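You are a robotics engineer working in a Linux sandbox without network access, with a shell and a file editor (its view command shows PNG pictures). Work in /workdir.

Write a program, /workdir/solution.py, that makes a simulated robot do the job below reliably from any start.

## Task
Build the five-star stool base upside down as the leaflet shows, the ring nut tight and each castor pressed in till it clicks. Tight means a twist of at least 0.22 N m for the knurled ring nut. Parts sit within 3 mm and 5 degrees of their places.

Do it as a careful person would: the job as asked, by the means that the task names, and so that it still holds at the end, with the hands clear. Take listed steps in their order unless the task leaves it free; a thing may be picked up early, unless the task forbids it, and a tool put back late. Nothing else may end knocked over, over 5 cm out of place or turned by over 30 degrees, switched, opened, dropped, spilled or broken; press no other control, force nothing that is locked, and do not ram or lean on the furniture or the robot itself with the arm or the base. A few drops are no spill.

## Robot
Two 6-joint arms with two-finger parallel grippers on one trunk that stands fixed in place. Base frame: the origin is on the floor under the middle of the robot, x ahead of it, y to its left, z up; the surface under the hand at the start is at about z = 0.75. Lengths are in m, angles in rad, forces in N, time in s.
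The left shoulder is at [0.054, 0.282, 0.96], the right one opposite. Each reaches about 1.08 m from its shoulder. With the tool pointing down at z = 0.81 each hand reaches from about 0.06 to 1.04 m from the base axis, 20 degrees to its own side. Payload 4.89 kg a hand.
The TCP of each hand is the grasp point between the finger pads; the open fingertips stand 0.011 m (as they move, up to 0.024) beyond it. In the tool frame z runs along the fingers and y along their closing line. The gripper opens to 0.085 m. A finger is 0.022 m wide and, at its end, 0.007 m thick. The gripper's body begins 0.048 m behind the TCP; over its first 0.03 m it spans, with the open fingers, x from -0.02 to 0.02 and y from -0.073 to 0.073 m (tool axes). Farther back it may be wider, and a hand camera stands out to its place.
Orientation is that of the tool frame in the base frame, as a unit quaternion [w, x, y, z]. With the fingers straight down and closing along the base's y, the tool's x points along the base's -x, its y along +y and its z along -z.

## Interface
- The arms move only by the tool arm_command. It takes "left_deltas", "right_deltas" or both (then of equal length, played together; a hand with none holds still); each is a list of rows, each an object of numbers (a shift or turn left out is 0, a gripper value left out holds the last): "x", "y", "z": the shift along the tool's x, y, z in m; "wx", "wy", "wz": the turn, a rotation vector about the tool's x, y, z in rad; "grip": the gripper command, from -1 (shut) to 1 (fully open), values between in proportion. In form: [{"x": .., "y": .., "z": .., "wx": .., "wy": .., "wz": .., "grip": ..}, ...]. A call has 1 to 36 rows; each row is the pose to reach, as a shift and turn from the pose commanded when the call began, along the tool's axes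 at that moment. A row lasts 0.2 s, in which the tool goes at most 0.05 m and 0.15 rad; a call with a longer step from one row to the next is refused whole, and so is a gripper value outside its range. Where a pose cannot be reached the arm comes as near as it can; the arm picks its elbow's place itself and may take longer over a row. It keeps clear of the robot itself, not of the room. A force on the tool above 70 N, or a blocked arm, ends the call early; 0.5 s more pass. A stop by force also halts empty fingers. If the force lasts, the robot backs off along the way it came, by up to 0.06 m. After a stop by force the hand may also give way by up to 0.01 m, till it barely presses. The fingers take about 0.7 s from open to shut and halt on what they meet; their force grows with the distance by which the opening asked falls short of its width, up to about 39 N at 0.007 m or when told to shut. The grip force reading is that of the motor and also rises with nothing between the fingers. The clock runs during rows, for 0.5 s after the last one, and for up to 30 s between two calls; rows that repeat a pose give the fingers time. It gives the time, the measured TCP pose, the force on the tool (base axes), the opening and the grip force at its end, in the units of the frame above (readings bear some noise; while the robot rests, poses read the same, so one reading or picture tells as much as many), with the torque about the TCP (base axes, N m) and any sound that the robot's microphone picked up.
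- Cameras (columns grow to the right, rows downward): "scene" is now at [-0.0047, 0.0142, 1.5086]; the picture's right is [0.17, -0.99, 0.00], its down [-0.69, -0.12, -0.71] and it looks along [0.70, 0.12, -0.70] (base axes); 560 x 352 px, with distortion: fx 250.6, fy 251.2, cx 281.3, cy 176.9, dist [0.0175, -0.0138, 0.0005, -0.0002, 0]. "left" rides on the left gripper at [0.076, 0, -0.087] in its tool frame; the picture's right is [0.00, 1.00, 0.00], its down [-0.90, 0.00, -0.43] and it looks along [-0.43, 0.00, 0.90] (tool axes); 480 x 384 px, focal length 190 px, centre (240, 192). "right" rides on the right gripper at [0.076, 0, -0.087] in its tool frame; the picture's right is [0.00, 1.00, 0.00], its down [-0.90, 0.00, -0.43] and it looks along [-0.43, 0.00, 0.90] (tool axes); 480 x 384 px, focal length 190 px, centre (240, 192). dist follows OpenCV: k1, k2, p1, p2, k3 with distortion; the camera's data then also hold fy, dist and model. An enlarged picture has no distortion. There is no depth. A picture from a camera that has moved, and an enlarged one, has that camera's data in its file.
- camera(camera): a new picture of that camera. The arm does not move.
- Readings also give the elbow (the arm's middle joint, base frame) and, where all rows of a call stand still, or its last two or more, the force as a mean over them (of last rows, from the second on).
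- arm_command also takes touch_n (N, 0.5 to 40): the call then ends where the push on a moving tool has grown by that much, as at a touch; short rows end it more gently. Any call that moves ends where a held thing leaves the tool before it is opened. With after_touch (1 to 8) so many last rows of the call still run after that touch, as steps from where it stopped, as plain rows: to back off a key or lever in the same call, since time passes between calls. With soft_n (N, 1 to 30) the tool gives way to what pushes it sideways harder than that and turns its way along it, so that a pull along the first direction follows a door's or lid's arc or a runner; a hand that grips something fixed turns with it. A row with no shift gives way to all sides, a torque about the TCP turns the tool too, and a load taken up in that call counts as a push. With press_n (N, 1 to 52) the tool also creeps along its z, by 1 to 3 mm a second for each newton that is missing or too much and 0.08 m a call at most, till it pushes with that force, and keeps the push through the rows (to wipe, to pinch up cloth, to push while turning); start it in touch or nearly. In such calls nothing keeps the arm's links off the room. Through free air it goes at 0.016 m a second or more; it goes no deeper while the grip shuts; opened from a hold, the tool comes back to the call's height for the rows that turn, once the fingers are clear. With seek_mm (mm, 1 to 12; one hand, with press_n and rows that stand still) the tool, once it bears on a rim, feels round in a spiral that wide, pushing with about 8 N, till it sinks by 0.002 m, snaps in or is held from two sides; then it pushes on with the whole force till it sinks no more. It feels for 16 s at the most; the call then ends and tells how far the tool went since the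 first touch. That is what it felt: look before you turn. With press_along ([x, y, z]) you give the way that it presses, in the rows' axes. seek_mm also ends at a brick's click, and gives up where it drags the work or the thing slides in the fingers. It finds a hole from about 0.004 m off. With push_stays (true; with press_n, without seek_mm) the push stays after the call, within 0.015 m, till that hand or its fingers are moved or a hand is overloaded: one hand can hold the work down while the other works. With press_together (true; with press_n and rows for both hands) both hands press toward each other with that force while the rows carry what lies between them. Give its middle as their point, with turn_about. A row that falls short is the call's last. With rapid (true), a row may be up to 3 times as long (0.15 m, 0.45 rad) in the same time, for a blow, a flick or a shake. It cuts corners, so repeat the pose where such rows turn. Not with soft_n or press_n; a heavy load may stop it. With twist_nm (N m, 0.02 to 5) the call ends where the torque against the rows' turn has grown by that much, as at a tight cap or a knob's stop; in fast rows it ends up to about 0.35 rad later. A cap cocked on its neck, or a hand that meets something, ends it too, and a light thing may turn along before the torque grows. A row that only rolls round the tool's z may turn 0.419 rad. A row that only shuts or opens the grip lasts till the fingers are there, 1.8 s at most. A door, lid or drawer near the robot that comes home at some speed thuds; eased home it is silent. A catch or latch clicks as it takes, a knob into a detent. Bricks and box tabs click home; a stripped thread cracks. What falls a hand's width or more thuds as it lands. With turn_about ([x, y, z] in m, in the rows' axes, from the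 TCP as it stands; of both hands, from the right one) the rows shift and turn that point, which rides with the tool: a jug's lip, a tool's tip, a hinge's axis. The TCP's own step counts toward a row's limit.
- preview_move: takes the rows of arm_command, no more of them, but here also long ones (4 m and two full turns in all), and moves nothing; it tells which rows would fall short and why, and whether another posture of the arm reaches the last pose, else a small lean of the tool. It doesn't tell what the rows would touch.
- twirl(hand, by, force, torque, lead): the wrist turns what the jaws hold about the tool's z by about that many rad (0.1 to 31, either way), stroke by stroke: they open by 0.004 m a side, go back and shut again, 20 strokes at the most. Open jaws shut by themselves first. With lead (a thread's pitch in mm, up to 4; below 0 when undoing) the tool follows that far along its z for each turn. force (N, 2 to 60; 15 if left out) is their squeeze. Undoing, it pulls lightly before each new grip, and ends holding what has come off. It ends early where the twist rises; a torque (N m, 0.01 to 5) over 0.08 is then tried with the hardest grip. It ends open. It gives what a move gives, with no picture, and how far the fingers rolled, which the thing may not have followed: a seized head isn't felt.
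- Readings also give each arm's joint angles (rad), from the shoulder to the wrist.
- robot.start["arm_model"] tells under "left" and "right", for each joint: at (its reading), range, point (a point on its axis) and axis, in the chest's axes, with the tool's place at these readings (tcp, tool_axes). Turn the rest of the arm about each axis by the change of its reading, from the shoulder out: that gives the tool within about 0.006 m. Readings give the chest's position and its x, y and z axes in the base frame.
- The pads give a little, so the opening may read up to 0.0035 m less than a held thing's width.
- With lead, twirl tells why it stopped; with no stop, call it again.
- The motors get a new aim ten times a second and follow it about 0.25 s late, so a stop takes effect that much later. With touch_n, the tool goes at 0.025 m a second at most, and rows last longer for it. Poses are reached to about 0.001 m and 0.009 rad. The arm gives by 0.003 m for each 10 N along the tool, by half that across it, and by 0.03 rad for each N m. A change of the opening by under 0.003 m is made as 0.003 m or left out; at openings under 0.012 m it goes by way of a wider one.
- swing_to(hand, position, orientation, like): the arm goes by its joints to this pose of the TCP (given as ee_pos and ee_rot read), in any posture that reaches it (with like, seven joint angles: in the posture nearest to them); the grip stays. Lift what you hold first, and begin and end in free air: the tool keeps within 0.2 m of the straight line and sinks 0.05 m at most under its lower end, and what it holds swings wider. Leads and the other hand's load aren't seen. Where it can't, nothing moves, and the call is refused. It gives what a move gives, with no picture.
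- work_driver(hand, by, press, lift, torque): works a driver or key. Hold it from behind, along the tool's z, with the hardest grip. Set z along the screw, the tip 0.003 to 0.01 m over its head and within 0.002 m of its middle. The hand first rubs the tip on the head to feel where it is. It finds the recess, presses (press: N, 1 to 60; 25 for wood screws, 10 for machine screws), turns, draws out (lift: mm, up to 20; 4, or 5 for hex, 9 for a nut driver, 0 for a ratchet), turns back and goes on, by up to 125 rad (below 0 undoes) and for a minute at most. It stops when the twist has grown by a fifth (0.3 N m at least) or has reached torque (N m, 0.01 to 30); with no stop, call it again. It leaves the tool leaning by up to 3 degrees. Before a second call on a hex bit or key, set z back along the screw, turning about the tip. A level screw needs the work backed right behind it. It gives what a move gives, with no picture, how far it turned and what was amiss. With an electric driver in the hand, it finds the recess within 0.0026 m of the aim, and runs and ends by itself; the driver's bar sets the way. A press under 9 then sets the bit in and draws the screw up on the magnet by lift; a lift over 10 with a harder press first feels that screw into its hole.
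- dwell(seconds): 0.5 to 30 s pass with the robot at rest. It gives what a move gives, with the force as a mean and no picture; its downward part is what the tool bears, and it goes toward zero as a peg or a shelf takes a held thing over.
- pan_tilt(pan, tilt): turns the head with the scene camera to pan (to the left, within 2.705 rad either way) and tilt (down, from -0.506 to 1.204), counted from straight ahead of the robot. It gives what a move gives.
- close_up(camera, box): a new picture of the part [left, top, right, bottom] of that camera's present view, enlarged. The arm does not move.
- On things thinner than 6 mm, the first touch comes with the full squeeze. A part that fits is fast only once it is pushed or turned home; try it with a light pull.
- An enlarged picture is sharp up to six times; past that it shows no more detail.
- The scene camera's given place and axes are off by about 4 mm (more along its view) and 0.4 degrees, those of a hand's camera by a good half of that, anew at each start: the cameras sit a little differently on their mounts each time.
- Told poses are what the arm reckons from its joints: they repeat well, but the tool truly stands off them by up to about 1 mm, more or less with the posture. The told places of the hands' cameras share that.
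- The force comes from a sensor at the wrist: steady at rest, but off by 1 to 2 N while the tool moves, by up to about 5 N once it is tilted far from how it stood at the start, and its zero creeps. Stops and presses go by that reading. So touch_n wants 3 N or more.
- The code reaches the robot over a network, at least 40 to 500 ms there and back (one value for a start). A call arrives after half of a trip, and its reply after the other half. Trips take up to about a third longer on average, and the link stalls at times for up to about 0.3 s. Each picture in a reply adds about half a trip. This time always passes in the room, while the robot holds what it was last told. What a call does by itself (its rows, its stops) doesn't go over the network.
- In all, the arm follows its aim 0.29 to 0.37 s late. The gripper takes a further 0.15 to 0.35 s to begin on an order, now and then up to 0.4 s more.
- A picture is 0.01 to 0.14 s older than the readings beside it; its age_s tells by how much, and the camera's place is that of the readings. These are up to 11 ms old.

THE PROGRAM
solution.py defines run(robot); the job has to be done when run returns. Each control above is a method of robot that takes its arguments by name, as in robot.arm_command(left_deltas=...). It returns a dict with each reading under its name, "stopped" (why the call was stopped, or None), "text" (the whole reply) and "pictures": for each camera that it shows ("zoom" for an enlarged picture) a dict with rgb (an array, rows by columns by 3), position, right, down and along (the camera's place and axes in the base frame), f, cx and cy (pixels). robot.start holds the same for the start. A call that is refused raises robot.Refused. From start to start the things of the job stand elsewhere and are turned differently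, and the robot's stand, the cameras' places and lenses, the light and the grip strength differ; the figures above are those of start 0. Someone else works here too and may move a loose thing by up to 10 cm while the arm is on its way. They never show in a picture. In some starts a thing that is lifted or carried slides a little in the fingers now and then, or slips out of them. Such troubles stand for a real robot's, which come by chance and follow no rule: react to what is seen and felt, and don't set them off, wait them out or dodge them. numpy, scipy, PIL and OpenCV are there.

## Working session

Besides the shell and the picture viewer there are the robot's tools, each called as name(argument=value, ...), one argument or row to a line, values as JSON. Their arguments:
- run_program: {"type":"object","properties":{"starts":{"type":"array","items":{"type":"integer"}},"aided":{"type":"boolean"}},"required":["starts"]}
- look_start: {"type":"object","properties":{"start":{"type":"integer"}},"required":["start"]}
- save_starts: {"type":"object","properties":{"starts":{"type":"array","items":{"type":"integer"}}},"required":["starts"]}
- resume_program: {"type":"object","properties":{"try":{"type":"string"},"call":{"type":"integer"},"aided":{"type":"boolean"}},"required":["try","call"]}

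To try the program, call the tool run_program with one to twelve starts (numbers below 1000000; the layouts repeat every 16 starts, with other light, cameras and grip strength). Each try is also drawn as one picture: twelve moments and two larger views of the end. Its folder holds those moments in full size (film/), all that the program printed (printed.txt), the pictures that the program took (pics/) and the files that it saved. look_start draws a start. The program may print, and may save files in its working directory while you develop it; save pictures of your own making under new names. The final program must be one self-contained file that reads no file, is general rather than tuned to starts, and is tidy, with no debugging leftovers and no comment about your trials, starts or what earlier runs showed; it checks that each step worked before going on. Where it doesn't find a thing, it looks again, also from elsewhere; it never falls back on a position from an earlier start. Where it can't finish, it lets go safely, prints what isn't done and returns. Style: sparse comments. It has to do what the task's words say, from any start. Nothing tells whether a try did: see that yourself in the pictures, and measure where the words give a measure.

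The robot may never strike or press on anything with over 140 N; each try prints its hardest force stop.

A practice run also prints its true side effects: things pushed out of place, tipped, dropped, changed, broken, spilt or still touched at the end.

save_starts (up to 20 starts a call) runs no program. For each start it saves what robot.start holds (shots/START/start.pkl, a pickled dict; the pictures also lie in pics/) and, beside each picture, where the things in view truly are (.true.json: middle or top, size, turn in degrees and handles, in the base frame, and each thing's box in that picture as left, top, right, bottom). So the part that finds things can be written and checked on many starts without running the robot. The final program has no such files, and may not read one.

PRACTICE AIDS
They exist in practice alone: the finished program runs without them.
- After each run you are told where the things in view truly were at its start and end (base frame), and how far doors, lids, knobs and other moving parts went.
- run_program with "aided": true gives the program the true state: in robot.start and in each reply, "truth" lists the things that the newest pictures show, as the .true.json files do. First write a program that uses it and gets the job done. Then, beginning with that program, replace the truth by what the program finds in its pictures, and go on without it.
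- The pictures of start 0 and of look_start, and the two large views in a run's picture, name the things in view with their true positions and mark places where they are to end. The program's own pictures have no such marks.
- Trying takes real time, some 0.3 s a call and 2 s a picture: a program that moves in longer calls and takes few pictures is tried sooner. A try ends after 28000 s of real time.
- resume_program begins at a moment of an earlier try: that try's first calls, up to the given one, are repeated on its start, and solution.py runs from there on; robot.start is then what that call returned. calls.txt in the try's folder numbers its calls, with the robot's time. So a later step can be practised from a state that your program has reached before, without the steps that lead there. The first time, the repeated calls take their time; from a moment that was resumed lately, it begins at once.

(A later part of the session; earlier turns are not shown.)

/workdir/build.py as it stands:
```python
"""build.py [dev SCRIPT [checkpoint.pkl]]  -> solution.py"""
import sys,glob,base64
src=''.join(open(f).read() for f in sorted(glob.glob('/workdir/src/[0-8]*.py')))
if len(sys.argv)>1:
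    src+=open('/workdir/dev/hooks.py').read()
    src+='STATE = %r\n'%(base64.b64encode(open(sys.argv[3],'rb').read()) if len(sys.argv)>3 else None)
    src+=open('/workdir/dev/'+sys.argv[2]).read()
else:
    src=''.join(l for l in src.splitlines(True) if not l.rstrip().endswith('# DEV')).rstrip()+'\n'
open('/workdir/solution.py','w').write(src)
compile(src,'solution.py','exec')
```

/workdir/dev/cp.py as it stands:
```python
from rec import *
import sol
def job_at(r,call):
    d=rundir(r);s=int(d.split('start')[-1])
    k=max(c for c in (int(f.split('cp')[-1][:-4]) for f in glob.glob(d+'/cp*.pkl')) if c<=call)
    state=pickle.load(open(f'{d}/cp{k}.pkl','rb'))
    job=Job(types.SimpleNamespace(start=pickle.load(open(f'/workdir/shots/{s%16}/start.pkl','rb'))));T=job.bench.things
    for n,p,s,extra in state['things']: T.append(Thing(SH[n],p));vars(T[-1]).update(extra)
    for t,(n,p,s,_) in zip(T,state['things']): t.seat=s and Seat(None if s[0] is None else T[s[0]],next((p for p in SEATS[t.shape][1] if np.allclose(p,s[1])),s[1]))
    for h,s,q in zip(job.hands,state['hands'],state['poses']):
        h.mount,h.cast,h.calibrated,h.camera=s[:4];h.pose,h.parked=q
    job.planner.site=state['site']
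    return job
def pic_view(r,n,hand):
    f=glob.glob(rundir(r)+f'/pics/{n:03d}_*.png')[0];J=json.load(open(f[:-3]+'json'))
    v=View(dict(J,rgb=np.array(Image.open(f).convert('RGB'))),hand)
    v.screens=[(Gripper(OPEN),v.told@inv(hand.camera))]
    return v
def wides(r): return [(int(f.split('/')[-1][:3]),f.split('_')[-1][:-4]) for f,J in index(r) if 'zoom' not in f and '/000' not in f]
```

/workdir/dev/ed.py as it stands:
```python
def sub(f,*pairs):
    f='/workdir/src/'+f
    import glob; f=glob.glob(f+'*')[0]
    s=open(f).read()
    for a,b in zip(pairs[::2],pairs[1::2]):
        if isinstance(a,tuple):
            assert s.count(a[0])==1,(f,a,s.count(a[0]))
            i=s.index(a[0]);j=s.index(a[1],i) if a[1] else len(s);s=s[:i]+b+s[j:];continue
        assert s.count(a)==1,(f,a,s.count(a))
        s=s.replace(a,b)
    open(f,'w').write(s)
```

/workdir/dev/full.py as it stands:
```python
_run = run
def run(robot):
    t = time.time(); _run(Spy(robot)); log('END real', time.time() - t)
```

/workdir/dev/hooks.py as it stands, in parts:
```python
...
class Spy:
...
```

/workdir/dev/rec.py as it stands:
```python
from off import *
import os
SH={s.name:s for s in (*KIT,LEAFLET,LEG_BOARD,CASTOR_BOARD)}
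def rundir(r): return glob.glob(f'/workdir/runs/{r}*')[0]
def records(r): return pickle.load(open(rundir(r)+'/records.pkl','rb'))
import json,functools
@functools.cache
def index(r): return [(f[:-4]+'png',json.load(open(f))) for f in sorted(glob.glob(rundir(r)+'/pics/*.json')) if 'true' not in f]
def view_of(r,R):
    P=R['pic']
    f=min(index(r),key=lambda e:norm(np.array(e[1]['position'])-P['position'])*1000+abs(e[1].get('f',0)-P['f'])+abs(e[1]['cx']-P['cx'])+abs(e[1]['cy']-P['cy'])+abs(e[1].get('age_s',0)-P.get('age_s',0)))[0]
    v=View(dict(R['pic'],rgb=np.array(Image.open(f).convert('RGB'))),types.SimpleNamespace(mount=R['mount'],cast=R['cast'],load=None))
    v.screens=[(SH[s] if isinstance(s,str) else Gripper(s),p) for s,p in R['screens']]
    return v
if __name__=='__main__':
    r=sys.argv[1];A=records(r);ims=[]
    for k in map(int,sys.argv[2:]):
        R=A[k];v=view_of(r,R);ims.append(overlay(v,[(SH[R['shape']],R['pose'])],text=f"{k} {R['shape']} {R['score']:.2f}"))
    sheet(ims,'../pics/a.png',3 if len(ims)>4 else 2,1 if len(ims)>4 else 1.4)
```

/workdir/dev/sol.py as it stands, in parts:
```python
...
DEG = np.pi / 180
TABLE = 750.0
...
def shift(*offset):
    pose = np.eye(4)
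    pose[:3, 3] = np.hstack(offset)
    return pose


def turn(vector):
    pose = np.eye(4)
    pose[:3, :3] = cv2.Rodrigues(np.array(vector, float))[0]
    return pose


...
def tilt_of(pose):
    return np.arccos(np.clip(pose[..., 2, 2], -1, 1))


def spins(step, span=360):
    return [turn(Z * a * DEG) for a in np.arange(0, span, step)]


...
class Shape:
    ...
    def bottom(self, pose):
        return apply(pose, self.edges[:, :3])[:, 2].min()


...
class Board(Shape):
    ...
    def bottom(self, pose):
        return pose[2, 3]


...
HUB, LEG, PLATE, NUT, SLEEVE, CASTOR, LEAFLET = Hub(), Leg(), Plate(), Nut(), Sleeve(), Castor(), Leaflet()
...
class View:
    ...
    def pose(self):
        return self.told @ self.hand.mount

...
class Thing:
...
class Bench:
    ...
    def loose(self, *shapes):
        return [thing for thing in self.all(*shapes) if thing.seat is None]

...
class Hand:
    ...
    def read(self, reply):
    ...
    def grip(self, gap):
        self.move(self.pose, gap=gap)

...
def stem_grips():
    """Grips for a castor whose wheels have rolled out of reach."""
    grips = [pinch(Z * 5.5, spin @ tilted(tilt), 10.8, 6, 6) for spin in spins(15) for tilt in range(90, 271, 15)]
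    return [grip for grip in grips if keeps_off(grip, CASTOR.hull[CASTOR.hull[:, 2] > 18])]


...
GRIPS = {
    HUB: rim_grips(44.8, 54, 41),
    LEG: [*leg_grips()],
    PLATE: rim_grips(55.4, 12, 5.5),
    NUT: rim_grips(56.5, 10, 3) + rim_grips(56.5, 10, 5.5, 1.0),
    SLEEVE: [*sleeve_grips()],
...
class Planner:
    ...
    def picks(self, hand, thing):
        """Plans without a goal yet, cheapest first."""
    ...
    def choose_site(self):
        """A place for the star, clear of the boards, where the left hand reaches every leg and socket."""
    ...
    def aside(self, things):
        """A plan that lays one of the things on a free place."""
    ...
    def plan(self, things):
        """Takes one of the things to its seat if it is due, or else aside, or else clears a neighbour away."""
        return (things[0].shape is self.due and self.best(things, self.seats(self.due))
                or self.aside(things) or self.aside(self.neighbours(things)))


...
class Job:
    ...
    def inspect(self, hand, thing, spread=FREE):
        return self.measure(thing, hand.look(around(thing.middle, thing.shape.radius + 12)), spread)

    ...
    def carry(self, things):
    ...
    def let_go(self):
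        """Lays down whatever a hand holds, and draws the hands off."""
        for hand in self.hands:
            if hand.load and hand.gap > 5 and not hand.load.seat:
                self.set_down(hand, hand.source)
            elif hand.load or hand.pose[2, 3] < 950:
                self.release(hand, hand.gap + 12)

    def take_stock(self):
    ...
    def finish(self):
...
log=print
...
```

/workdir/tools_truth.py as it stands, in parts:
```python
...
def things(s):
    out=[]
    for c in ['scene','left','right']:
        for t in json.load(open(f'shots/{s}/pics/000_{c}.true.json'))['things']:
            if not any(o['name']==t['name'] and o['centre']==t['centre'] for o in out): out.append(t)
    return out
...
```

```bash
cd /workdir/dev; export OMP_NUM_THREADS=1 OPENBLAS_NUM_THREADS=1; cat > e1.py <<'EOF'
from ed import sub
sub('20','landings = [*zip(rests, (0, 0.7, 1.4, 2.1))]','landings = [*zip(rests, (0, 0.7, 1.4, 2.1)), (turn(Y * -100 * DEG), 12)]')
EOF
python3 e1.py; cd ..; python3 build.py dev full.py; cd dev; cat > t12.py <<'EOF'
from cp import *
r='029_start64';job=job_at(r,500);b=job.bench
for t in b.loose(CASTOR): b.things.remove(t)
c=Thing(CASTOR,records(r)[183]['pose']);b.things.append(c);job.planner.due=CASTOR
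def go():
  t=time.time();p=job.planner.plan([c]);print(round(time.time()-t), p and (round(p.cost,1),p.hand.name,p.grip.width,round(180-tilt_of(c.pose@p.grip.pose)/DEG),p.goal[:3,3].round(),round(tilt_of(p.goal)/DEG),round(180-tilt_of(p.goal@p.grip.pose)/DEG)))
go()
for x in 1095,1125:
    for rest,spin in product(CASTOR.rests,spins(30)):
        p=spin@rest@shift(-CASTOR.middle);c.pose=shift(x,-150,TABLE-CASTOR.bottom(p))@p
        if job.planner.picks(job.right,c): print(x,round(tilt_of(p)/DEG),end=' ');go()
EOF
python3 t12.py | sed 's/np.float64//'
```

```text
6 ((27.2), 'right', 10.8, 38, array([895.,   4., 772.]), 100, 51)
1095 90 5 ((16.5), 'right', np.float64(54.3), 52, array([602., 357., 774.]), 90, 52)
1095 90 4 ((14.1), 'right', 10.8, 45, array([896.,   3., 774.]), 90, 45)
1095 90 3 ((12.0), 'right', np.float64(58.02970882825603), 52, array([896.,   3., 774.]), 90, 52)
1095 90 3 ((14.1), 'right', np.float64(54.3), 52, array([703., 299., 774.]), 90, 52)
1095 90 4 ((11.3), 'right', np.float64(54.3), 52, array([703., 299., 774.]), 90, 52)
1095 90 5 ((10.9), 'right', np.float64(55.17036447076656), 52, array([718., 326., 774.]), 90, 52)
1095 90 0 ((7.9), 'right', np.float64(58.02970882825603), 52, array([566., 301., 767.]), 0, 38)
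1095 90 0 ((7.9), 'right', np.float64(58.02970882825603), 52, array([566., 301., 767.]), 0, 38)
1095 90 5 ((12.1), 'right', np.float64(54.3), 52, array([712., 371., 774.]), 90, 52)
1095 90 5 ((11.5), 'right', np.float64(54.3), 52, array([711., 341., 754.]), 73, 40)
1095 90 5 ((14.3), 'right', 10.8, 45, array([879.,   1., 774.]), 90, 45)
1095 90 5 ((12.9), 'right', np.float64(58.02970882825603), 52, array([617., -21., 774.]), 90, 52)
1095 90 5 ((12.6), 'right', 10.8, 33, array([690., 289., 774.]), 90, 33)
1095 108 4 ((15.2), 'right', 10.8, 42, array([660., 291., 808.]), 108, 42)
1095 108 3 ((14.9), 'right', 10.8, 43, array([685., 298., 808.]), 108, 43)
1095 108 4 ((15.1), 'right', 10.8, 43, array([685., 298., 808.]), 108, 43)
1095 108 4 ((12.1), 'right', np.float64(54.3), 49, array([702.,  64., 774.]), 90, 42)
1095 108 4 ((11.2), 'right', np.float64(54.3), 49, array([702., 299., 774.]), 90, 42)
1095 73 3 ((11.0), 'right', 49, 55, array([711., 341., 754.]), 73, 55)
1095 73 3 ((10.9), 'right', np.float64(54.3), 49, array([703., 299., 774.]), 90, 42)
1095 73 4 ((11.9), 'right', np.float64(54.3), 49, array([703., 384., 774.]), 90, 42)
1125 90 5 ((14.4), 'right', 10.8, 45, array([896.,   3., 774.]), 90, 45)
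1125 90 5 ((14.5), 'right', 10.8, 45, array([896.,   3., 774.]), 90, 45)
1125 90 5 ((14.8), 'right', 10.8, 45, array([879.,   1., 774.]), 90, 45)
1125 90 5 ((14.4), 'right', 10.8, 45, array([879.,   1., 774.]), 90, 45)
1125 108 3 ((15.9), 'right', 10.8, 42, array([660., 291., 808.]), 108, 42)
1125 108 5 ((15.3), 'right', 10.8, 43, array([685., 298., 808.]), 108, 43)
```

```bash
cd /workdir/dev; cat > stem.py <<'EOF'
def run(robot):
    job = Job(Spy(robot))
    job.take_stock()
    job.planner.choose_site()
    GRIPS[CASTOR] = stem_grips()
    for c in job.bench.loose(CASTOR):
        try:
            if job.planner.aside([c]):
                job.carry([c])
                hand = job.left if job.right.parked else job.right
                log('AFTER', job.inspect(hand, c))
        except Setback as t:
            log('SETBACK', t); job.let_go()
    job.finish()
EOF
cd ..; python3 build.py dev stem.py
```

```text
(no output)
```

run_program(
  starts=[64,61],
)

```text
start 64: the program ran to its end; ended at 219 s after 87 calls; force stops 0; side effects: none; picture: runs/030_start64/film.png
truly, at the start (base frame, m): slotted hub middle [0.823, 0.167, 0.783], turned -49.0 degrees; aluminium leg middle [0.607, 0.525, 0.777], turned -90.0 degrees; nylon sleeve middle [0.58, -0.252, 0.771], turned -141.0 degrees; aluminium leg middle [0.663, 0.525, 0.777], turned -90.0 degrees; nylon sleeve middle [0.763, -0.091, 0.771], turned -55.0 degrees; aluminium leg middle [0.719, 0.525, 0.777], turned -90.0 degrees; nylon sleeve middle [0.715, -0.09, 0.771], turned -56.0 degrees; aluminium leg middle [0.775, 0.525, 0.777], turned -90.0 degrees; nylon sleeve middle [0.796, -0.011, 0.762], turned 110.0 degrees; aluminium leg middle [0.831, 0.525, 0.777], turned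 -90.0 degrees; nylon sleeve middle [0.897, -0.112, 0.771], turned -69.0 degrees; retaining plate middle [0.922, 0.57, 0.767], turned -90.0 degrees; push-in castor middle [0.591, -0.164, 0.785], turned 168.0 degrees; push-in castor middle [0.668, -0.158, 0.803], turned -91.0 degrees; push-in castor middle [0.82, -0.256, 0.783], turned -62.0 degrees; push-in castor middle [1.004, -0.111, 0.774], turned 104.0 degrees
truly, at the end (base frame, m): slotted hub middle [0.823, 0.167, 0.783], turned -49.0 degrees; aluminium leg middle [0.607, 0.525, 0.777], turned -90.0 degrees; nylon sleeve middle [0.579, -0.252, 0.771], turned -141.0 degrees; aluminium leg middle [0.663, 0.525, 0.777], turned -90.0 degrees; nylon sleeve middle [0.763, -0.091, 0.771], turned -55.0 degrees; aluminium leg middle [0.719, 0.525, 0.777], turned -90.0 degrees; nylon sleeve middle [0.715, -0.09, 0.771], turned -56.0 degrees; aluminium leg middle [0.775, 0.525, 0.777], turned -90.0 degrees; nylon sleeve middle [0.796, -0.011, 0.762], turned 110.0 degrees; aluminium leg middle [0.831, 0.525, 0.777], turned -90.0 degrees; nylon sleeve middle [0.896, -0.112, 0.771], turned -69.0 degrees; retaining plate middle [0.922, 0.57, 0.767], turned -90.0 degrees; push-in castor middle [0.675, 0.336, 0.774], turned -106.0 degrees; push-in castor middle [0.668, -0.158, 0.803], turned -91.0 degrees; push-in castor middle [0.819, -0.256, 0.783], turned -62.0 degrees; push-in castor middle [1.004, -0.111, 0.774], turned 104.0 degrees

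start 61: the program ran to its end; ended at 431 s after 150 calls; force stops 0; side effects: none; picture: runs/030_start61/film.png
truly, at the start (base frame, m): slotted hub middle [0.73, 0.259, 0.783], turned -146.0 degrees; aluminium leg middle [0.625, 0.561, 0.777], turned -90.0 degrees; nylon sleeve middle [0.552, -0.095, 0.76], turned 55.0 degrees; aluminium leg middle [0.681, 0.561, 0.777], turned -90.0 degrees; nylon sleeve middle [0.662, 0.012, 0.76], turned 148.0 degrees; aluminium leg middle [0.737, 0.562, 0.777], turned -90.0 degrees; nylon sleeve middle [0.615, -0.073, 0.771], turned 90.0 degrees; aluminium leg middle [0.793, 0.562, 0.777], turned -90.0 degrees; nylon sleeve middle [0.786, -0.045, 0.771], turned 60.0 degrees; aluminium leg middle [0.849, 0.562, 0.777], turned -90.0 degrees; nylon sleeve middle [0.944, 0.013, 0.762], turned -159.0 degrees; retaining plate middle [0.94, 0.608, 0.767], turned -90.0 degrees; push-in castor middle [0.562, -0.197, 0.78], turned 170.0 degrees; push-in castor middle [0.681, -0.14, 0.789], turned 71.0 degrees; push-in castor middle [0.664, -0.264, 0.774], turned 127.0 degrees; push-in castor middle [0.801, -0.151, 0.783], turned 159.0 degrees
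truly, at the end (base frame, m): slotted hub middle [0.73, 0.259, 0.783], turned -146.0 degrees; aluminium leg middle [0.625, 0.561, 0.777], turned -90.0 degrees; nylon sleeve middle [0.552, -0.095, 0.76], turned 55.0 degrees; aluminium leg middle [0.681, 0.561, 0.777], turned -90.0 degrees; nylon sleeve middle [0.662, 0.012, 0.76], turned 148.0 degrees; aluminium leg middle [0.737, 0.562, 0.777], turned -90.0 degrees; nylon sleeve middle [0.615, -0.073, 0.771], turned 90.0 degrees; aluminium leg middle [0.793, 0.562, 0.777], turned -90.0 degrees; nylon sleeve middle [0.786, -0.045, 0.771], turned 60.0 degrees; aluminium leg middle [0.849, 0.562, 0.777], turned -90.0 degrees; nylon sleeve middle [0.944, 0.013, 0.762], turned -159.0 degrees; retaining plate middle [0.94, 0.608, 0.767], turned -90.0 degrees; push-in castor middle [1.005, 0.396, 0.774], turned -44.0 degrees; push-in castor middle [0.907, 0.334, 0.78], turned -48.0 degrees; push-in castor middle [0.671, 0.383, 0.774], turned -91.0 degrees; push-in castor middle [0.707, 0.073, 0.774], turned -138.0 degrees
```

```bash
cd /workdir; for d in runs/030*; do echo $d; grep -c "cand.*castor" $d/log.txt; sed -n '/site/,$p' $d/log.txt | cut -c1-170; done; python3 build.py dev full.py
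```

```text
runs/030_start61
10
[68 t116 c59] site [734.27 223.37 750.  ] 0.0 1.31
[72 t186 c67]   see#30 castor 0.89 moved [-0.13  1.28 -0.22] [ 0.27  0.96 -0.12] at [ 801.09 -195.2   782.98] tilt 90.08
[72 t186 c71] carry castor right cost 7.5 [ 806.1  -135.15  783.18] to spot [746.67  53.6  774.5 ] tilts 1.0 0.0
[75 t197 c71]   grip 10.6 10.8 [0.2 0.1 1. ]
[78 t203 c73]   see#31 castor 0.72 moved [-1.65 -1.7  -0.87] [-0.32 -0.09  1.84] at [744.71  53.76 794.86] tilt 90.08
[78 t203 c73]   lay 0 [-0.24  0.12  2.17]
[83 t212 c73]   see#32 castor 0.83 moved [ 1.15  2.52 -0.87] [ 0.   -0.   -2.72] at [746.35  53.66 773.63] tilt 90.0
[83 t212 c73] AFTER True
[88 t241 c81]   see#33 castor 0.84 moved [ 0.06 -0.01 -1.84] [ 0.   0.  -0.3] at [ 640.07 -302.33  773.08] tilt 90.0
[88 t241 c84] carry castor left cost 7.92 [ 676.84 -254.58  773.08] to spot [712.37 399.37 774.5 ] tilts 15.0 15.0
[91 t252 c84]   grip 10.3 10.8 [-0.3  0.1 -0.2]
[95 t264 c86]   see#34 castor 0.88 moved [-0.46  0.02  0.34] [-0.44  0.26  0.04] at [713.27 399.3  794.3 ] tilt 89.83
[95 t264 c86]   lay 0 [-0.38  0.17 -0.2 ]
[100 t272 c87]   see#35 castor 0.81 moved [ 0.42 -0.31 -1.65] [ 0.   -0.   -0.44] at [712.92 398.61 772.85] tilt 90.0
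[100 t272 c87] AFTER True
[102 t286 c93]   see#36 castor 0.8 moved [-0.88  0.07 -1.06] [-0.11  0.24 -0.32] at [ 691.42 -107.17  813.85] tilt 107.29
[102 t286 c96] carry castor left cost 9.67 [ 674.67 -155.04  781.31] to spot [929.85 307.8  807.99] tilts 17.29 18.0
[105 t296 c96]   grip 10.6 10.8 [0.6 0.4 1. ]
[109 t312 c98]   see#37 castor 0.8 moved [-0.49 -2.34 -0.11] [-1.5  -1.37  2.31] at [929.72 308.1  827.43] tilt 109.92
[109 t312 c98]   lay 0 [-1.57 -1.15  2.4 ]
[114 t320 c98]   see#38 castor 0.87 moved [ 1.73  2.73 -3.05] [ 0.74  0.45 -2.86] at [930.01 308.36 804.19] tilt 107.15
[114 t320 c98] AFTER True
[119 t346 c103]   see#39 castor 0.87 moved [-0.57  1.26  0.34] [0.   0.   0.19] at [ 979.57 -207.56  783.02] tilt 90.0
[119 t346 c105] carry castor right cost 10.18 [ 932.64 -169.76  783.02] to spot [890.27  65.27 774.5 ] tilts 15.0 15.0
[122 t356 c105]   grip 10.3 10.8 [-0.3  0.1  1.3]
[125 t360 c107]   see#40 castor 0.75 moved [-2.33 -1.71 -1.04] [-0.53 -0.23  1.89] at [888.26  63.81 794.91] tilt 90.51
[125 t360 c107]   lay 0 [-0.5  -0.59  2.3 ]
[130 t369 c108]   see#41 castor 0.88 moved [ 2.79  0.69 -0.76] [ 0.    0.   -1.98] at [891.05  65.44 773.74] tilt 90.0
[130 t369 c108] AFTER True
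[135 t392 c112]   see#42 castor 0.86 moved [-0.49  0.43 -0.59] [ 0.2   0.07 -0.25] at [ 569.35 -241.11  781.88] tilt 87.06
[135 t392 c113] carry castor left cost 9.68 [ 563.58 -181.16  779.76] to spot [1024.04  435.77  774.5 ] tilts 11.72 30.0
[138 t401 c113]   grip 10.6 10.8 [ 0.5 -0.1  0.8]
[141 t409 c115]   see#43 castor 0.85 moved [ 0.06 -0.29 -0.94] [ 0.31 -0.33 -0.62] at [1025.74  434.18  794.43] tilt 90.62
[141 t409 c115]   lay 0 [ 0.68 -0.19 -0.72]
[146 t417 c116]   see#44 castor 0.83 moved [ 0.44 -0.29 -1.33] [0.   0.   1.07] at [1023.5   436.03  773.17] tilt 90.0
[146 t417 c116] AFTER True
runs/030_start64
10
[68 t107 c59] site [719.48 181.46 750.  ] 0.0 0.95
[72 t171 c67]   see#30 castor 0.89 moved [-0.03 -0.42 -2.4 ] [-0.3   0.16  0.42] at [ 597.32 -208.19  784.83] tilt 92.21
[72 t171 c71] carry castor left cost 8.81 [ 593.91 -148.07  782.43] to spot [719.74 341.87 774.5 ] tilts 2.28 0.0
[75 t181 c71]   grip 10.8 10.8 [-1.  -0.4  5.6]
[78 t187 c72]   see#31 castor 0.86 moved [-1.49  0.16 -2.32] [0.91 0.37 1.19] at [716.29 343.41 794.73] tilt 89.6
[78 t187 c72]   lay 0 [1.22 0.1  1.48]
[83 t194 c73]   see#32 castor 0.81 moved [ 0.42 -1.06 -2.1 ] [ 0.   -0.   -0.61] at [720.16 340.17 772.4 ] tilt 90.0
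[83 t194 c73] AFTER True
```

```bash
cd /workdir; cat > /tmp/z.py <<'EOF'
import glob,re,numpy as np,collections
D=collections.defaultdict(list)
for d in sorted(glob.glob('runs/02[1-9]*'))+glob.glob('runs/030*'):
    L=open(d+'/log.txt').read()
    for m in re.finditer(r'see#\d+ castor \S+ .* at \[(.*?)\] tilt 90.0\n.*carry castor (\w+)',L):
        z=float(m.group(1).split()[2]);e=z-(774.5 if z<778 else 783.5)
        D[m.group(2)].append(e)
for k,v in D.items(): print(k,len(v),np.percentile(v,[0,10,25,50,75,90,100]).round(1))
EOF
python3 /tmp/z.py; cat stats.py | head -30
```

```text
right 50 [-1.5 -0.7 -0.5 -0.2  0.4  0.7  1.9]
left 45 [-3.2 -2.4 -2.  -1.8 -1.5 -1.  -0.6]
import sys,glob,re,collections
S=collections.defaultdict(list)
for f in sorted(sum((glob.glob(f'runs/{a}*/log.txt') for a in sys.argv[1:]),[])):
    cur=None
    for l in open(f):
        m=re.search(r'\[(\d+) .*carry (.*) (left|right) cost.* to (seat|spot).*tilts (\S+) (\S+)',l)
        if m:
            cur=[f.split('/')[1].replace('_start',':')+'@'+m[1],0]
            if m[4]=='seat': S[m[2],m[3],round(float(m[6])/10)*10].append(cur)
        elif ' enter ' in l: cur[1]+=1
for k in sorted(S): print(k,len(S[k]),[f'{a}x{n}' for a,n in S[k] if n>1])
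```

```bash
cd /workdir; python3 stats.py 021 022 025 029 | cut -c1-260
```

```text
('castor', 'left', 0) 6 []
('castor', 'left', 40) 5 []
('castor', 'left', 50) 43 []
('castor', 'right', 0) 15 []
('castor', 'right', 40) 2 []
('castor', 'right', 50) 46 ['021:20@408x2', '021:20@446x4', '021:49@393x2', '021:50@393x2', '021:51@504x4', '022:12@537x2', '022:15@435x2', '029:61@517x4', '029:62@415x2', '029:63@454x4', '029:66@438x4', '029:66@516x4', '029:66@577x4']
('leg', 'left', 0) 159 ['021:24@100x2', '025:51@84x2']
('leg', 'left', 20) 1 []
('leg', 'left', 30) 3 ['022:14@191x2']
('retaining plate', 'left', 0) 27 []
('retaining plate', 'left', 10) 3 []
('retaining plate', 'left', 20) 2 []
('retaining plate', 'left', 30) 1 []
('ring nut', 'left', 0) 9 []
('ring nut', 'left', 10) 14 []
('ring nut', 'left', 20) 6 []
('sleeve', 'left', 0) 81 ['021:59@323x2']
('sleeve', 'left', 10) 16 []
('sleeve', 'left', 20) 3 []
('sleeve', 'right', 0) 10 ['021:59@381x4']
('sleeve', 'right', 10) 1 []
('sleeve', 'right', 20) 6 ['021:50@342x4', '021:59@415x2', '022:12@380x4', '029:66@380x4']
```

run_program(
  starts=[66,67,68,69,70,71,72,73],
)

```text
start 66: the program ran to its end; ended at 994 s after 515 calls; force stops 0; side effects: none; picture: runs/031_start66/film.png
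truly, at the start (base frame, m): slotted hub middle [0.727, 0.112, 0.783], turned -71.0 degrees; aluminium leg middle [0.607, 0.475, 0.777], turned -90.0 degrees; nylon sleeve middle [0.77, -0.122, 0.771], turned -25.0 degrees; aluminium leg middle [0.663, 0.475, 0.777], turned -90.0 degrees; nylon sleeve middle [0.608, -0.181, 0.771], turned 158.0 degrees; aluminium leg middle [0.719, 0.475, 0.777], turned -90.0 degrees; nylon sleeve middle [0.738, -0.186, 0.771], turned 117.0 degrees; aluminium leg middle [0.775, 0.475, 0.777], turned -90.0 degrees; nylon sleeve middle [0.982, -0.141, 0.762], turned 117.0 degrees; aluminium leg middle [0.831, 0.475, 0.777], turned -90.0 degrees; nylon sleeve middle [0.805, -0.021, 0.762], turned -22.0 degrees; retaining plate middle [0.922, 0.52, 0.767], turned -90.0 degrees; push-in castor middle [0.628, -0.287, 0.783], turned -25.0 degrees; push-in castor middle [0.636, -0.112, 0.783], turned 69.0 degrees; push-in castor middle [0.718, -0.267, 0.784], turned 172.0 degrees; push-in castor middle [0.82, -0.213, 0.803], turned -90.0 degrees
truly, at the end (base frame, m): slotted hub middle [0.72, 0.131, 0.783], turned -57.0 degrees; aluminium leg middle [0.624, 0.203, 0.768], turned 142.0 degrees; nylon sleeve middle [0.556, 0.019, 0.776], turned -13.0 degrees; aluminium leg middle [0.76, 0.239, 0.768], turned 69.0 degrees; nylon sleeve middle [0.564, 0.25, 0.776], turned -163.0 degrees; aluminium leg middle [0.836, 0.124, 0.768], turned -1.0 degrees; aluminium leg middle [0.749, 0.014, 0.768], turned -74.0 degrees; nylon sleeve middle [0.77, -0.059, 0.776], turned 103.0 degrees; aluminium leg middle [0.618, 0.062, 0.768], turned -145.0 degrees; nylon sleeve middle [0.787, 0.31, 0.776], turned -5.0 degrees; retaining plate middle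 [0.716, 0.128, 0.794], turned -89.0 degrees; push-in castor middle [0.543, 0.01, 0.81], turned -146.0 degrees; push-in castor middle [0.928, 0.122, 0.81], turned 0.0 degrees; push-in castor middle [0.792, 0.325, 0.81], turned 69.0 degrees; push-in castor middle [0.775, -0.074, 0.81], turned -73.0 degrees; push-in castor middle [0.552, 0.26, 0.81], turned 141.0 degrees
The base is built.

start 67: the program ran to its end; ended at 606 s after 303 calls; force stops 0; side effects: none; picture: runs/031_start67/film.png
truly, at the start (base frame, m): slotted hub middle [0.78, 0.237, 0.783], turned -13.0 degrees; aluminium leg middle [0.607, 0.575, 0.777], turned -90.0 degrees; nylon sleeve middle [0.683, -0.082, 0.772], turned 76.0 degrees; aluminium leg middle [0.663, 0.575, 0.777], turned -90.0 degrees; nylon sleeve middle [0.755, -0.104, 0.771], turned 113.0 degrees; aluminium leg middle [0.719, 0.575, 0.777], turned -90.0 degrees; nylon sleeve middle [0.683, -0.128, 0.771], turned -125.0 degrees; aluminium leg middle [0.775, 0.575, 0.777], turned -90.0 degrees; nylon sleeve middle [0.797, -0.049, 0.771], turned -13.0 degrees; aluminium leg middle [0.831, 0.575, 0.777], turned -90.0 degrees; nylon sleeve middle [0.918, -0.069, 0.771], turned 61.0 degrees; retaining plate middle [0.922, 0.62, 0.767], turned -90.0 degrees; push-in castor middle [0.599, -0.201, 0.783], turned 0.0 degrees; push-in castor middle [0.618, -0.111, 0.783], turned 12.0 degrees; push-in castor middle [0.702, -0.188, 0.783], turned 85.0 degrees; push-in castor middle [0.847, -0.107, 0.783], turned 69.0 degrees
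truly, at the end (base frame, m): slotted hub middle [0.725, 0.232, 0.783], turned 18.0 degrees; aluminium leg middle [0.846, 0.227, 0.768], turned 0.0 degrees; nylon sleeve middle [0.683, -0.082, 0.772], turned 76.0 degrees; aluminium leg middle [0.764, 0.114, 0.768], turned -72.0 degrees; nylon sleeve middle [0.755, -0.104, 0.771], turned 113.0 degrees; aluminium leg middle [0.629, 0.158, 0.768], turned -144.0 degrees; nylon sleeve middle [0.683, -0.128, 0.771], turned -125.0 degrees; aluminium leg middle [0.775, 0.575, 0.777], turned -90.0 degrees; nylon sleeve middle [0.797, -0.049, 0.771], turned -13.0 degrees; aluminium leg middle [0.816, 0.548, 0.777], turned -90.0 degrees; nylon sleeve middle [0.918, -0.069, 0.771], turned 61.0 degrees; retaining plate middle [0.922, 0.62, 0.767], turned -90.0 degrees; push-in castor middle [0.599, -0.201, 0.783], turned 0.0 degrees; push-in castor middle [0.618, -0.111, 0.783], turned 12.0 degrees; push-in castor middle [0.702, -0.188, 0.783], turned 85.0 degrees; push-in castor middle [0.847, -0.107, 0.783], turned 69.0 degrees
Trying again: no way to take a leg.
Trying again: no way to take a leg.
Trying again: no way to take a leg.
Trying again: no way to take a leg.
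Trying again: no way to take a leg.
Trying again: no way to take a leg.
Trying again: no way to take a leg.
Trying again: no way to take a leg.
Trying again: no way to take a leg.
Not fitted: 2 x leg, 1 x retaining plate, 1 x ring nut, 5 x sleeve, 5 x castor

start 68: the program ran to its end; ended at 1200 s after 546 calls; force stops 0; side effects: none; picture: runs/031_start68/film.png
truly, at the start (base frame, m): slotted hub middle [0.722, 0.17, 0.783], turned 45.0 degrees; aluminium leg middle [0.631, 0.547, 0.777], turned -87.0 degrees; nylon sleeve middle [0.647, -0.109, 0.771], turned -91.0 degrees; aluminium leg middle [0.687, 0.55, 0.777], turned -87.0 degrees; nylon sleeve middle [0.736, -0.064, 0.771], turned -96.0 degrees; aluminium leg middle [0.743, 0.553, 0.777], turned -87.0 degrees; nylon sleeve middle [0.728, 0.01, 0.759], turned -175.0 degrees; aluminium leg middle [0.799, 0.557, 0.777], turned -87.0 degrees; aluminium leg middle [0.855, 0.56, 0.777], turned -87.0 degrees; nylon sleeve middle [0.841, -0.027, 0.771], turned 49.0 degrees; retaining plate middle [0.943, 0.611, 0.767], turned -87.0 degrees; push-in castor middle [0.595, -0.209, 0.783], turned -14.0 degrees; push-in castor middle [0.713, -0.13, 0.785], turned 36.0 degrees; push-in castor middle [0.795, -0.203, 0.783], turned -1.0 degrees; push-in castor middle [0.866, -0.117, 0.785], turned 175.0 degrees; push-in castor middle [0.962, -0.151, 0.776], turned -76.0 degrees
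truly, at the end (base frame, m): slotted hub middle [0.725, 0.222, 0.783], turned 15.0 degrees; aluminium leg middle [0.759, 0.104, 0.768], turned -73.0 degrees; nylon sleeve middle [0.921, 0.21, 0.776], turned -63.0 degrees; aluminium leg middle [0.632, 0.292, 0.768], turned 143.0 degrees; nylon sleeve middle [0.792, 0.402, 0.776], turned -53.0 degrees; aluminium leg middle [0.767, 0.331, 0.768], turned 70.0 degrees; nylon sleeve middle [0.565, 0.109, 0.776], turned 134.0 degrees; aluminium leg middle [0.845, 0.213, 0.768], turned -2.0 degrees; nylon sleeve middle [0.782, 0.032, 0.776], turned 37.0 degrees; aluminium leg middle [0.627, 0.152, 0.768], turned -145.0 degrees; nylon sleeve middle [0.571, 0.337, 0.776], turned 73.0 degrees; retaining plate middle [0.725, 0.219, 0.794], turned -127.0 degrees; push-in castor middle [0.787, 0.017, 0.81], turned -73.0 degrees; push-in castor middle [0.552, 0.1, 0.81], turned -145.0 degrees; push-in castor middle [0.937, 0.21, 0.81], turned -1.0 degrees; push-in castor middle [0.797, 0.417, 0.81], turned 70.0 degrees
The base is built.

start 69: the program ran to its end; ended at 1212 s after 502 calls; force stops 0; side effects: none; picture: runs/031_start69/film.png
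truly, at the start (base frame, m): slotted hub middle [0.797, 0.175, 0.783], turned -60.0 degrees; aluminium leg middle [0.62, 0.446, 0.777], turned -88.0 degrees; nylon sleeve middle [0.762, -0.221, 0.771], turned -83.0 degrees; aluminium leg middle [0.676, 0.448, 0.777], turned -88.0 degrees; nylon sleeve middle [0.71, -0.11, 0.771], turned 2.0 degrees; aluminium leg middle [0.732, 0.451, 0.777], turned -88.0 degrees; nylon sleeve middle [0.746, -0.137, 0.771], turned -90.0 degrees; aluminium leg middle [0.788, 0.453, 0.777], turned -88.0 degrees; nylon sleeve middle [0.842, 0.013, 0.762], turned -88.0 degrees; aluminium leg middle [0.844, 0.456, 0.777], turned -88.0 degrees; nylon sleeve middle [0.848, -0.116, 0.771], turned -81.0 degrees; retaining plate middle [0.933, 0.505, 0.767], turned -88.0 degrees; push-in castor middle [0.654, -0.222, 0.783], turned -131.0 degrees; push-in castor middle [0.595, -0.185, 0.783], turned -41.0 degrees; push-in castor middle [0.661, -0.349, 0.777], turned -130.0 degrees; push-in castor middle [0.82, -0.213, 0.803], turned -90.0 degrees
truly, at the end (base frame, m): slotted hub middle [0.715, 0.121, 0.783], turned -56.0 degrees; aluminium leg middle [0.618, 0.193, 0.768], turned 142.0 degrees; aluminium leg middle [0.752, 0.231, 0.768], turned 71.0 degrees; nylon sleeve middle [0.777, 0.303, 0.776], turned 27.0 degrees; aluminium leg middle [0.831, 0.114, 0.768], turned -2.0 degrees; nylon sleeve middle [0.906, 0.112, 0.776], turned -80.0 degrees; aluminium leg middle [0.746, 0.004, 0.768], turned -73.0 degrees; nylon sleeve middle [0.559, 0.239, 0.776], turned -83.0 degrees; aluminium leg middle [0.613, 0.053, 0.768], turned -146.0 degrees; nylon sleeve middle [0.768, -0.069, 0.776], turned -76.0 degrees; retaining plate middle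 [0.711, 0.119, 0.794], turned -122.0 degrees; push-in castor middle [0.546, 0.248, 0.81], turned 143.0 degrees; push-in castor middle [0.783, 0.317, 0.81], turned 70.0 degrees; push-in castor middle [0.922, 0.112, 0.81], turned -1.0 degrees; push-in castor middle [0.772, -0.084, 0.81], turned -73.0 degrees; push-in castor middle [0.537, 0.002, 0.81], turned -146.0 degrees
The base is built.

start 70: the program ran to its end; ended at 1053 s after 546 calls; force stops 0; side effects: none; picture: runs/031_start70/film.png
truly, at the start (base frame, m): slotted hub middle [0.774, 0.265, 0.783], turned 127.0 degrees; aluminium leg middle [0.627, 0.544, 0.777], turned -86.0 degrees; nylon sleeve middle [0.629, -0.051, 0.771], turned -111.0 degrees; aluminium leg middle [0.683, 0.548, 0.777], turned -86.0 degrees; nylon sleeve middle [0.594, -0.137, 0.771], turned -3.0 degrees; aluminium leg middle [0.739, 0.552, 0.777], turned -86.0 degrees; nylon sleeve middle [0.758, -0.118, 0.771], turned 51.0 degrees; aluminium leg middle [0.795, 0.556, 0.777], turned -86.0 degrees; nylon sleeve middle [0.983, -0.009, 0.762], turned 146.0 degrees; aluminium leg middle [0.851, 0.559, 0.777], turned -86.0 degrees; nylon sleeve middle [0.951, -0.109, 0.759], turned -151.0 degrees; retaining plate middle [0.938, 0.611, 0.767], turned -86.0 degrees; push-in castor middle [0.607, -0.198, 0.803], turned -86.0 degrees; push-in castor middle [0.672, -0.121, 0.803], turned -86.0 degrees; push-in castor middle [0.738, -0.199, 0.783], turned 33.0 degrees; push-in castor middle [0.812, -0.111, 0.803], turned -86.0 degrees
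truly, at the end (base frame, m): slotted hub middle [0.721, 0.214, 0.783], turned 88.0 degrees; aluminium leg middle [0.759, 0.099, 0.768], turned -73.0 degrees; nylon sleeve middle [0.791, 0.397, 0.776], turned -69.0 degrees; aluminium leg middle [0.632, 0.287, 0.768], turned 142.0 degrees; nylon sleeve middle [0.921, 0.211, 0.776], turned 25.0 degrees; aluminium leg middle [0.765, 0.326, 0.768], turned 71.0 degrees; nylon sleeve middle [0.572, 0.334, 0.776], turned 84.0 degrees; aluminium leg middle [0.845, 0.212, 0.768], turned -1.0 degrees; nylon sleeve middle [0.565, 0.103, 0.776], turned 140.0 degrees; aluminium leg middle [0.627, 0.146, 0.768], turned -145.0 degrees; nylon sleeve middle [0.781, 0.027, 0.776], turned -43.0 degrees; retaining plate middle [0.726, 0.213, 0.794], turned -118.0 degrees; push-in castor middle [0.796, 0.412, 0.81], turned 70.0 degrees; push-in castor middle [0.552, 0.094, 0.81], turned -145.0 degrees; push-in castor middle [0.936, 0.21, 0.81], turned -2.0 degrees; push-in castor middle [0.786, 0.012, 0.81], turned -73.0 degrees
The base is built.

start 71: the program ran to its end; ended at 1187 s after 575 calls; force stops 0; side effects: none; picture: runs/031_start71/film.png
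truly, at the start (base frame, m): slotted hub middle [0.837, 0.177, 0.783], turned 84.0 degrees; aluminium leg middle [0.607, 0.524, 0.777], turned -90.0 degrees; nylon sleeve middle [0.618, -0.113, 0.771], turned 58.0 degrees; aluminium leg middle [0.663, 0.524, 0.777], turned -90.0 degrees; nylon sleeve middle [0.552, -0.094, 0.759], turned -95.0 degrees; aluminium leg middle [0.719, 0.524, 0.777], turned -90.0 degrees; nylon sleeve middle [0.652, -0.049, 0.762], turned -91.0 degrees; aluminium leg middle [0.775, 0.524, 0.777], turned -90.0 degrees; nylon sleeve middle [0.798, -0.088, 0.771], turned -45.0 degrees; aluminium leg middle [0.831, 0.524, 0.777], turned -90.0 degrees; nylon sleeve middle [0.894, -0.141, 0.771], turned 5.0 degrees; retaining plate middle [0.922, 0.57, 0.767], turned -90.0 degrees; push-in castor middle [0.654, -0.202, 0.783], turned -27.0 degrees; push-in castor middle [0.741, -0.162, 0.783], turned -15.0 degrees; push-in castor middle [0.794, -0.24, 0.783], turned 7.0 degrees; push-in castor middle [0.968, -0.177, 0.774], turned 125.0 degrees
truly, at the end (base frame, m): slotted hub middle [0.724, 0.181, 0.783], turned 87.0 degrees; aluminium leg middle [0.633, 0.253, 0.768], turned 143.0 degrees; aluminium leg middle [0.767, 0.293, 0.768], turned 71.0 degrees; aluminium leg middle [0.847, 0.178, 0.768], turned -1.0 degrees; nylon sleeve middle [0.572, 0.299, 0.776], turned -72.0 degrees; aluminium leg middle [0.762, 0.067, 0.768], turned -72.0 degrees; nylon sleeve middle [0.923, 0.177, 0.776], turned -53.0 degrees; aluminium leg middle [0.63, 0.113, 0.768], turned -144.0 degrees; nylon sleeve middle [0.786, -0.005, 0.776], turned 23.0 degrees; retaining plate middle [0.728, 0.18, 0.794], turned -123.0 degrees; push-in castor middle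 [0.56, 0.308, 0.81], turned 143.0 degrees; push-in castor middle [0.555, 0.059, 0.81], turned -144.0 degrees; push-in castor middle [0.797, 0.38, 0.81], turned 71.0 degrees; push-in castor middle [0.938, 0.177, 0.81], turned -1.0 degrees; push-in castor middle [0.79, -0.02, 0.81], turned -73.0 degrees; knurled ring nut middle [0.728, 0.181, 0.809], turned -74.0 degrees
The base is built.

start 72: the program ran to its end; ended at 1267 s after 593 calls; force stops 0; side effects: none; picture: runs/031_start72/film.png
truly, at the start (base frame, m): slotted hub middle [0.76, 0.262, 0.783], turned 96.0 degrees; aluminium leg middle [0.632, 0.628, 0.777], turned -90.0 degrees; nylon sleeve middle [0.554, 0.023, 0.76], turned -105.0 degrees; aluminium leg middle [0.688, 0.628, 0.777], turned -90.0 degrees; nylon sleeve middle [0.649, 0.052, 0.762], turned 20.0 degrees; aluminium leg middle [0.744, 0.628, 0.777], turned -90.0 degrees; nylon sleeve middle [0.722, 0.0, 0.771], turned -82.0 degrees; aluminium leg middle [0.8, 0.629, 0.777], turned -90.0 degrees; nylon sleeve middle [0.85, 0.099, 0.762], turned -14.0 degrees; aluminium leg middle [0.856, 0.629, 0.777], turned -90.0 degrees; nylon sleeve middle [0.89, 0.03, 0.771], turned 171.0 degrees; retaining plate middle [1.011, 0.683, 0.765], turned 100.0 degrees; push-in castor middle [0.549, -0.072, 0.778], turned -11.0 degrees; push-in castor middle [0.639, -0.043, 0.783], turned 8.0 degrees; push-in castor middle [0.723, -0.139, 0.783], turned 25.0 degrees; push-in castor middle [0.819, -0.063, 0.803], turned -90.0 degrees
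truly, at the end (base frame, m): slotted hub middle [0.726, 0.28, 0.783], turned 87.0 degrees; aluminium leg middle [0.764, 0.166, 0.768], turned -73.0 degrees; aluminium leg middle [0.636, 0.354, 0.768], turned 142.0 degrees; aluminium leg middle [0.769, 0.393, 0.768], turned 71.0 degrees; aluminium leg middle [0.85, 0.276, 0.768], turned -1.0 degrees; aluminium leg middle [0.632, 0.214, 0.768], turned -146.0 degrees; nylon sleeve middle [0.569, 0.171, 0.776], turned 177.0 degrees; retaining plate middle [0.729, 0.28, 0.794], turned 60.0 degrees; push-in castor middle [0.556, 0.162, 0.81], turned -146.0 degrees; push-in castor middle [0.79, 0.078, 0.81], turned -73.0 degrees; push-in castor middle [0.941, 0.272, 0.81], turned -11.0 degrees; push-in castor middle [0.798, 0.479, 0.81], turned 75.0 degrees; push-in castor middle [0.563, 0.409, 0.81], turned 143.0 degrees; knurled ring nut middle [0.73, 0.28, 0.809], turned -87.0 degrees
Trying again: a sleeve shifted in the fingers.
Trying again: a castor was not found.
The base is built.

start 73: the program ran to its end; ended at 1079 s after 514 calls; force stops 0; side effects: none; picture: runs/031_start73/film.png
truly, at the start (base frame, m): slotted hub middle [0.759, 0.28, 0.783], turned -71.0 degrees; aluminium leg middle [0.599, 0.576, 0.777], turned -91.0 degrees; nylon sleeve middle [0.568, -0.227, 0.762], turned 180.0 degrees; aluminium leg middle [0.655, 0.574, 0.777], turned -91.0 degrees; nylon sleeve middle [0.764, -0.092, 0.771], turned 123.0 degrees; aluminium leg middle [0.711, 0.573, 0.777], turned -91.0 degrees; nylon sleeve middle [0.707, -0.024, 0.771], turned -139.0 degrees; aluminium leg middle [0.767, 0.572, 0.777], turned -91.0 degrees; nylon sleeve middle [0.794, 0.103, 0.762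], turned -21.0 degrees; aluminium leg middle [0.823, 0.57, 0.777], turned -91.0 degrees; nylon sleeve middle [0.821, -0.017, 0.771], turned 165.0 degrees; retaining plate middle [0.979, 0.609, 0.765], turned -75.0 degrees; push-in castor middle [0.636, -0.188, 0.783], turned 55.0 degrees; push-in castor middle [0.712, -0.127, 0.783], turned -57.0 degrees; push-in castor middle [0.809, -0.202, 0.783], turned -67.0 degrees; push-in castor middle [0.82, -0.113, 0.803], turned -90.0 degrees
truly, at the end (base frame, m): slotted hub middle [0.715, 0.23, 0.783], turned -57.0 degrees; aluminium leg middle [0.617, 0.3, 0.768], turned 143.0 degrees; aluminium leg middle [0.752, 0.34, 0.768], turned 71.0 degrees; nylon sleeve middle [0.906, 0.221, 0.776], turned 150.0 degrees; aluminium leg middle [0.831, 0.223, 0.768], turned -2.0 degrees; nylon sleeve middle [0.557, 0.346, 0.776], turned -100.0 degrees; aluminium leg middle [0.745, 0.113, 0.768], turned -73.0 degrees; nylon sleeve middle [0.777, 0.411, 0.776], turned 3.0 degrees; aluminium leg middle [0.613, 0.16, 0.768], turned -145.0 degrees; nylon sleeve middle [0.767, 0.042, 0.776], turned 167.0 degrees; retaining plate middle [0.711, 0.228, 0.794], turned -109.0 degrees; push-in castor middle [0.538, 0.108, 0.81], turned -145.0 degrees; push-in castor middle [0.544, 0.355, 0.81], turned 143.0 degrees; push-in castor middle [0.782, 0.426, 0.81], turned 74.0 degrees; push-in castor middle [0.772, 0.026, 0.81], turned -74.0 degrees; push-in castor middle [0.922, 0.221, 0.81], turned -1.0 degrees
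The base is built.
```

```bash
cd /workdir; python3 stats.py 031 | cut -c1-200; grep -h -A2 "fork cost" runs/031*/log.txt | grep see | awk '{$1=$2=$3="";print}' | cut -c1-130; grep -B12 -m1 SETBACK runs/031_start67/log.txt | cut -c1-170; grep -B4 -A1 SETBACK runs/031_start72/log.txt | cut -c1-170; grep "leant\|blocked\|out of reach" runs/0{29,31}*/log.txt | cut -c1-250
```

```text
('castor', 'left', 0) 2 []
('castor', 'left', 40) 1 []
('castor', 'left', 50) 11 []
('castor', 'right', 0) 6 []
('castor', 'right', 50) 15 []
('leg', 'left', 0) 37 []
('leg', 'left', 30) 1 []
('retaining plate', 'left', 0) 5 []
('retaining plate', 'left', 20) 1 []
('retaining plate', 'left', 30) 1 []
('ring nut', 'left', 0) 4 []
('ring nut', 'left', 10) 3 []
('sleeve', 'left', 0) 24 ['031:73@322x2']
('sleeve', 'left', 10) 6 []
('sleeve', 'right', 0) 4 []
('sleeve', 'right', 20) 2 []
   see#96 leg 0.72 moved [-0.75 -2.87 4.64] [ 0. -0. -0.39] at [716.54 124.22 753.45] tilt 0.0
   see#97 leg 0.76 moved [-1.81 0.61 0.39] [ 0. -0. -0.39] at [715.46 127.7 749.2 ] tilt 0.0
   see#92 leg 0.74 moved [ 0.25 -0.9 1.09] [-0. -0. -0.43] at [726.01 217.01 750.1 ] tilt 0.0
   see#93 leg 0.77 moved [ 0.09 -0.5 0.53] [ 0. -0. -0.4] at [725.8 217.4 749.54] tilt 0.0
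   see#92 leg 0.79 moved [ 0.5 -2.78 1.82] [-0. -0. -0.25] at [712.5 116.83 751.48] tilt 0.0
   see#93 leg 0.79 moved [ 0.06 -1.39 0.09] [-0. -0. -0.22] at [712.01 118.2 749.75] tilt 0.0
   see#95 leg 0.59 moved [-0.04 -0.78 3.55] [-0. -0. -0.45] at [725.14 213.81 751.91] tilt 0.0
   see#96 leg 0.53 moved [-0.96 1.93 0.17] [ 0. 0. -0.16] at [723.64 216.36 748.52] tilt 0.0
   see#96 leg 0.81 moved [-0.23 -1.75 2.16] [-0. -0. -0.16] at [726.93 178.4 751.09] tilt 0.0
   see#97 leg 0.82 moved [-0.69 -0.42 0.51] [ 0. 0. -0.12] at [726.39 179.7 749.44] tilt 0.0
   see#95 leg 0.78 moved [ 0.4 -0.91 1.95] [-0. -0. -0.09] at [729.77 278.24 750.96] tilt 0.0
   see#96 leg 0.76 moved [-0.13 0.42 0.28] [0. 0. 0.11] at [728.84 279.44 749.29] tilt 0.0
   see#94 leg 0.69 moved [-0.45 -2.14 1.78] [-0. -0. -0.23] at [711.3 224.3 750.84] tilt 0.0
   see#95 leg 0.68 moved [-0.86 -0.97 0.18] [ 0. -0. -0.17] at [710.77 225.44 749.25] tilt 0.0
[67 t103 c64]   see#28 sleeve 0.83 moved [ 0.21  0.17 -0.41] [ 0.81 -0.41 -0.  ] at [796.04 -49.64 758.7 ] tilt 0.0
[67 t103 c64]   cand 0 sleeve [917. -70. 774.] 1 0.81
[68 t103 c65]   see#29 sleeve 0.84 moved [ 0.01  0.13 -0.32] [ 0.24  0.76 -0.25] at [917.06 -70.27 758.7 ] tilt 0.0
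[68 t103 c66] site [726.55 227.37 750.  ] 0.0 0.82
[72 t157 c66]   see#30 hub 0.94 moved [-0.61 -1.14 -3.05] [-0.    0.    0.08] at [778.38 232.26 749.78] tilt 0.0
[72 t157 c66] carry hub left cost 0.21 [778.38 232.26 785.78] to spot [726.55 227.37 750.  ] tilts 0.0 0.0
[75 t163 c66]   grip 44.3 44.8 [-1.7 -0.5  0.6]
[78 t167 c67]   see#31 hub 0.94 moved [ 0.24  0.38 -1.05] [-0.14  0.47 -0.53] at [726.32 227.25 769.29] tilt 0.59
[78 t167 c67]   lay 0 [ 0.09  0.58 -0.51]
[84 t178 c68]   see#32 leg 0.41 moved [-13.52   0.83  -5.  ] [31.47  0.25 -1.63] at [819.   688.62 823.13] tilt 31.47
[86 t184 c70]   cand 0 leg [816. 548. 788.] 1 0.88
[87 t184 c70]   see#33 leg 0.86 moved [0.01 0.03 0.71] [ 0.43 -0.51  0.18] at [815.69 665.7  761.1 ] tilt 0.0
[87 t184 c75] SETBACK no way to take a leg
[268 t568 c93]   see#104 sleeve 0.96 moved [-1.18  0.56 -1.16] [ 0.  0. -0.] at [850.26  98.55 748.54] tilt 0.0
[268 t568 c93] carry sleeve left cost 0.65 [850.26  98.55 763.54] to seat [796.94 462.81 762.95] tilts 0.0 0.0
[271 t574 c93]   grip 22.6 23 [-0.2 -0.3  0.3]
[274 t579 c94]   see#105 sleeve 0.52 moved [-12.3   -6.25  41.21] [-8.26 26.35  3.56] at [777.76 454.46 841.  ] tilt 27.25
[274 t579 c94] SETBACK a sleeve shifted in the fingers
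[276 t584 c95]   see#106 sleeve 0.46 moved [ 2.11 -1.12 17.96] [-10.41 -36.21  -0.43] at [862.13  94.51 791.65] tilt 37.88
--
[535 t1143 c213]   press 12 [ 0.57 -2.12  4.65] [-8.3 -0.1 11.9]
[536 t1145 c213]   press 20 [ 0.59 -2.23  4.55] [-7.1  0.  19.9]
[537 t1147 c213]    EXTRA arm_command {'heard': 'snap'}
[537 t1147 c213]   press 26 [ 1.02 -2.34  3.45] [-7.5  0.5 25.3]
[539 t1150 c213] SETBACK a castor was not found
[543 t1160 c215]   star 0.73 [ 1.42 -0.38  0.  ] 0.0
```

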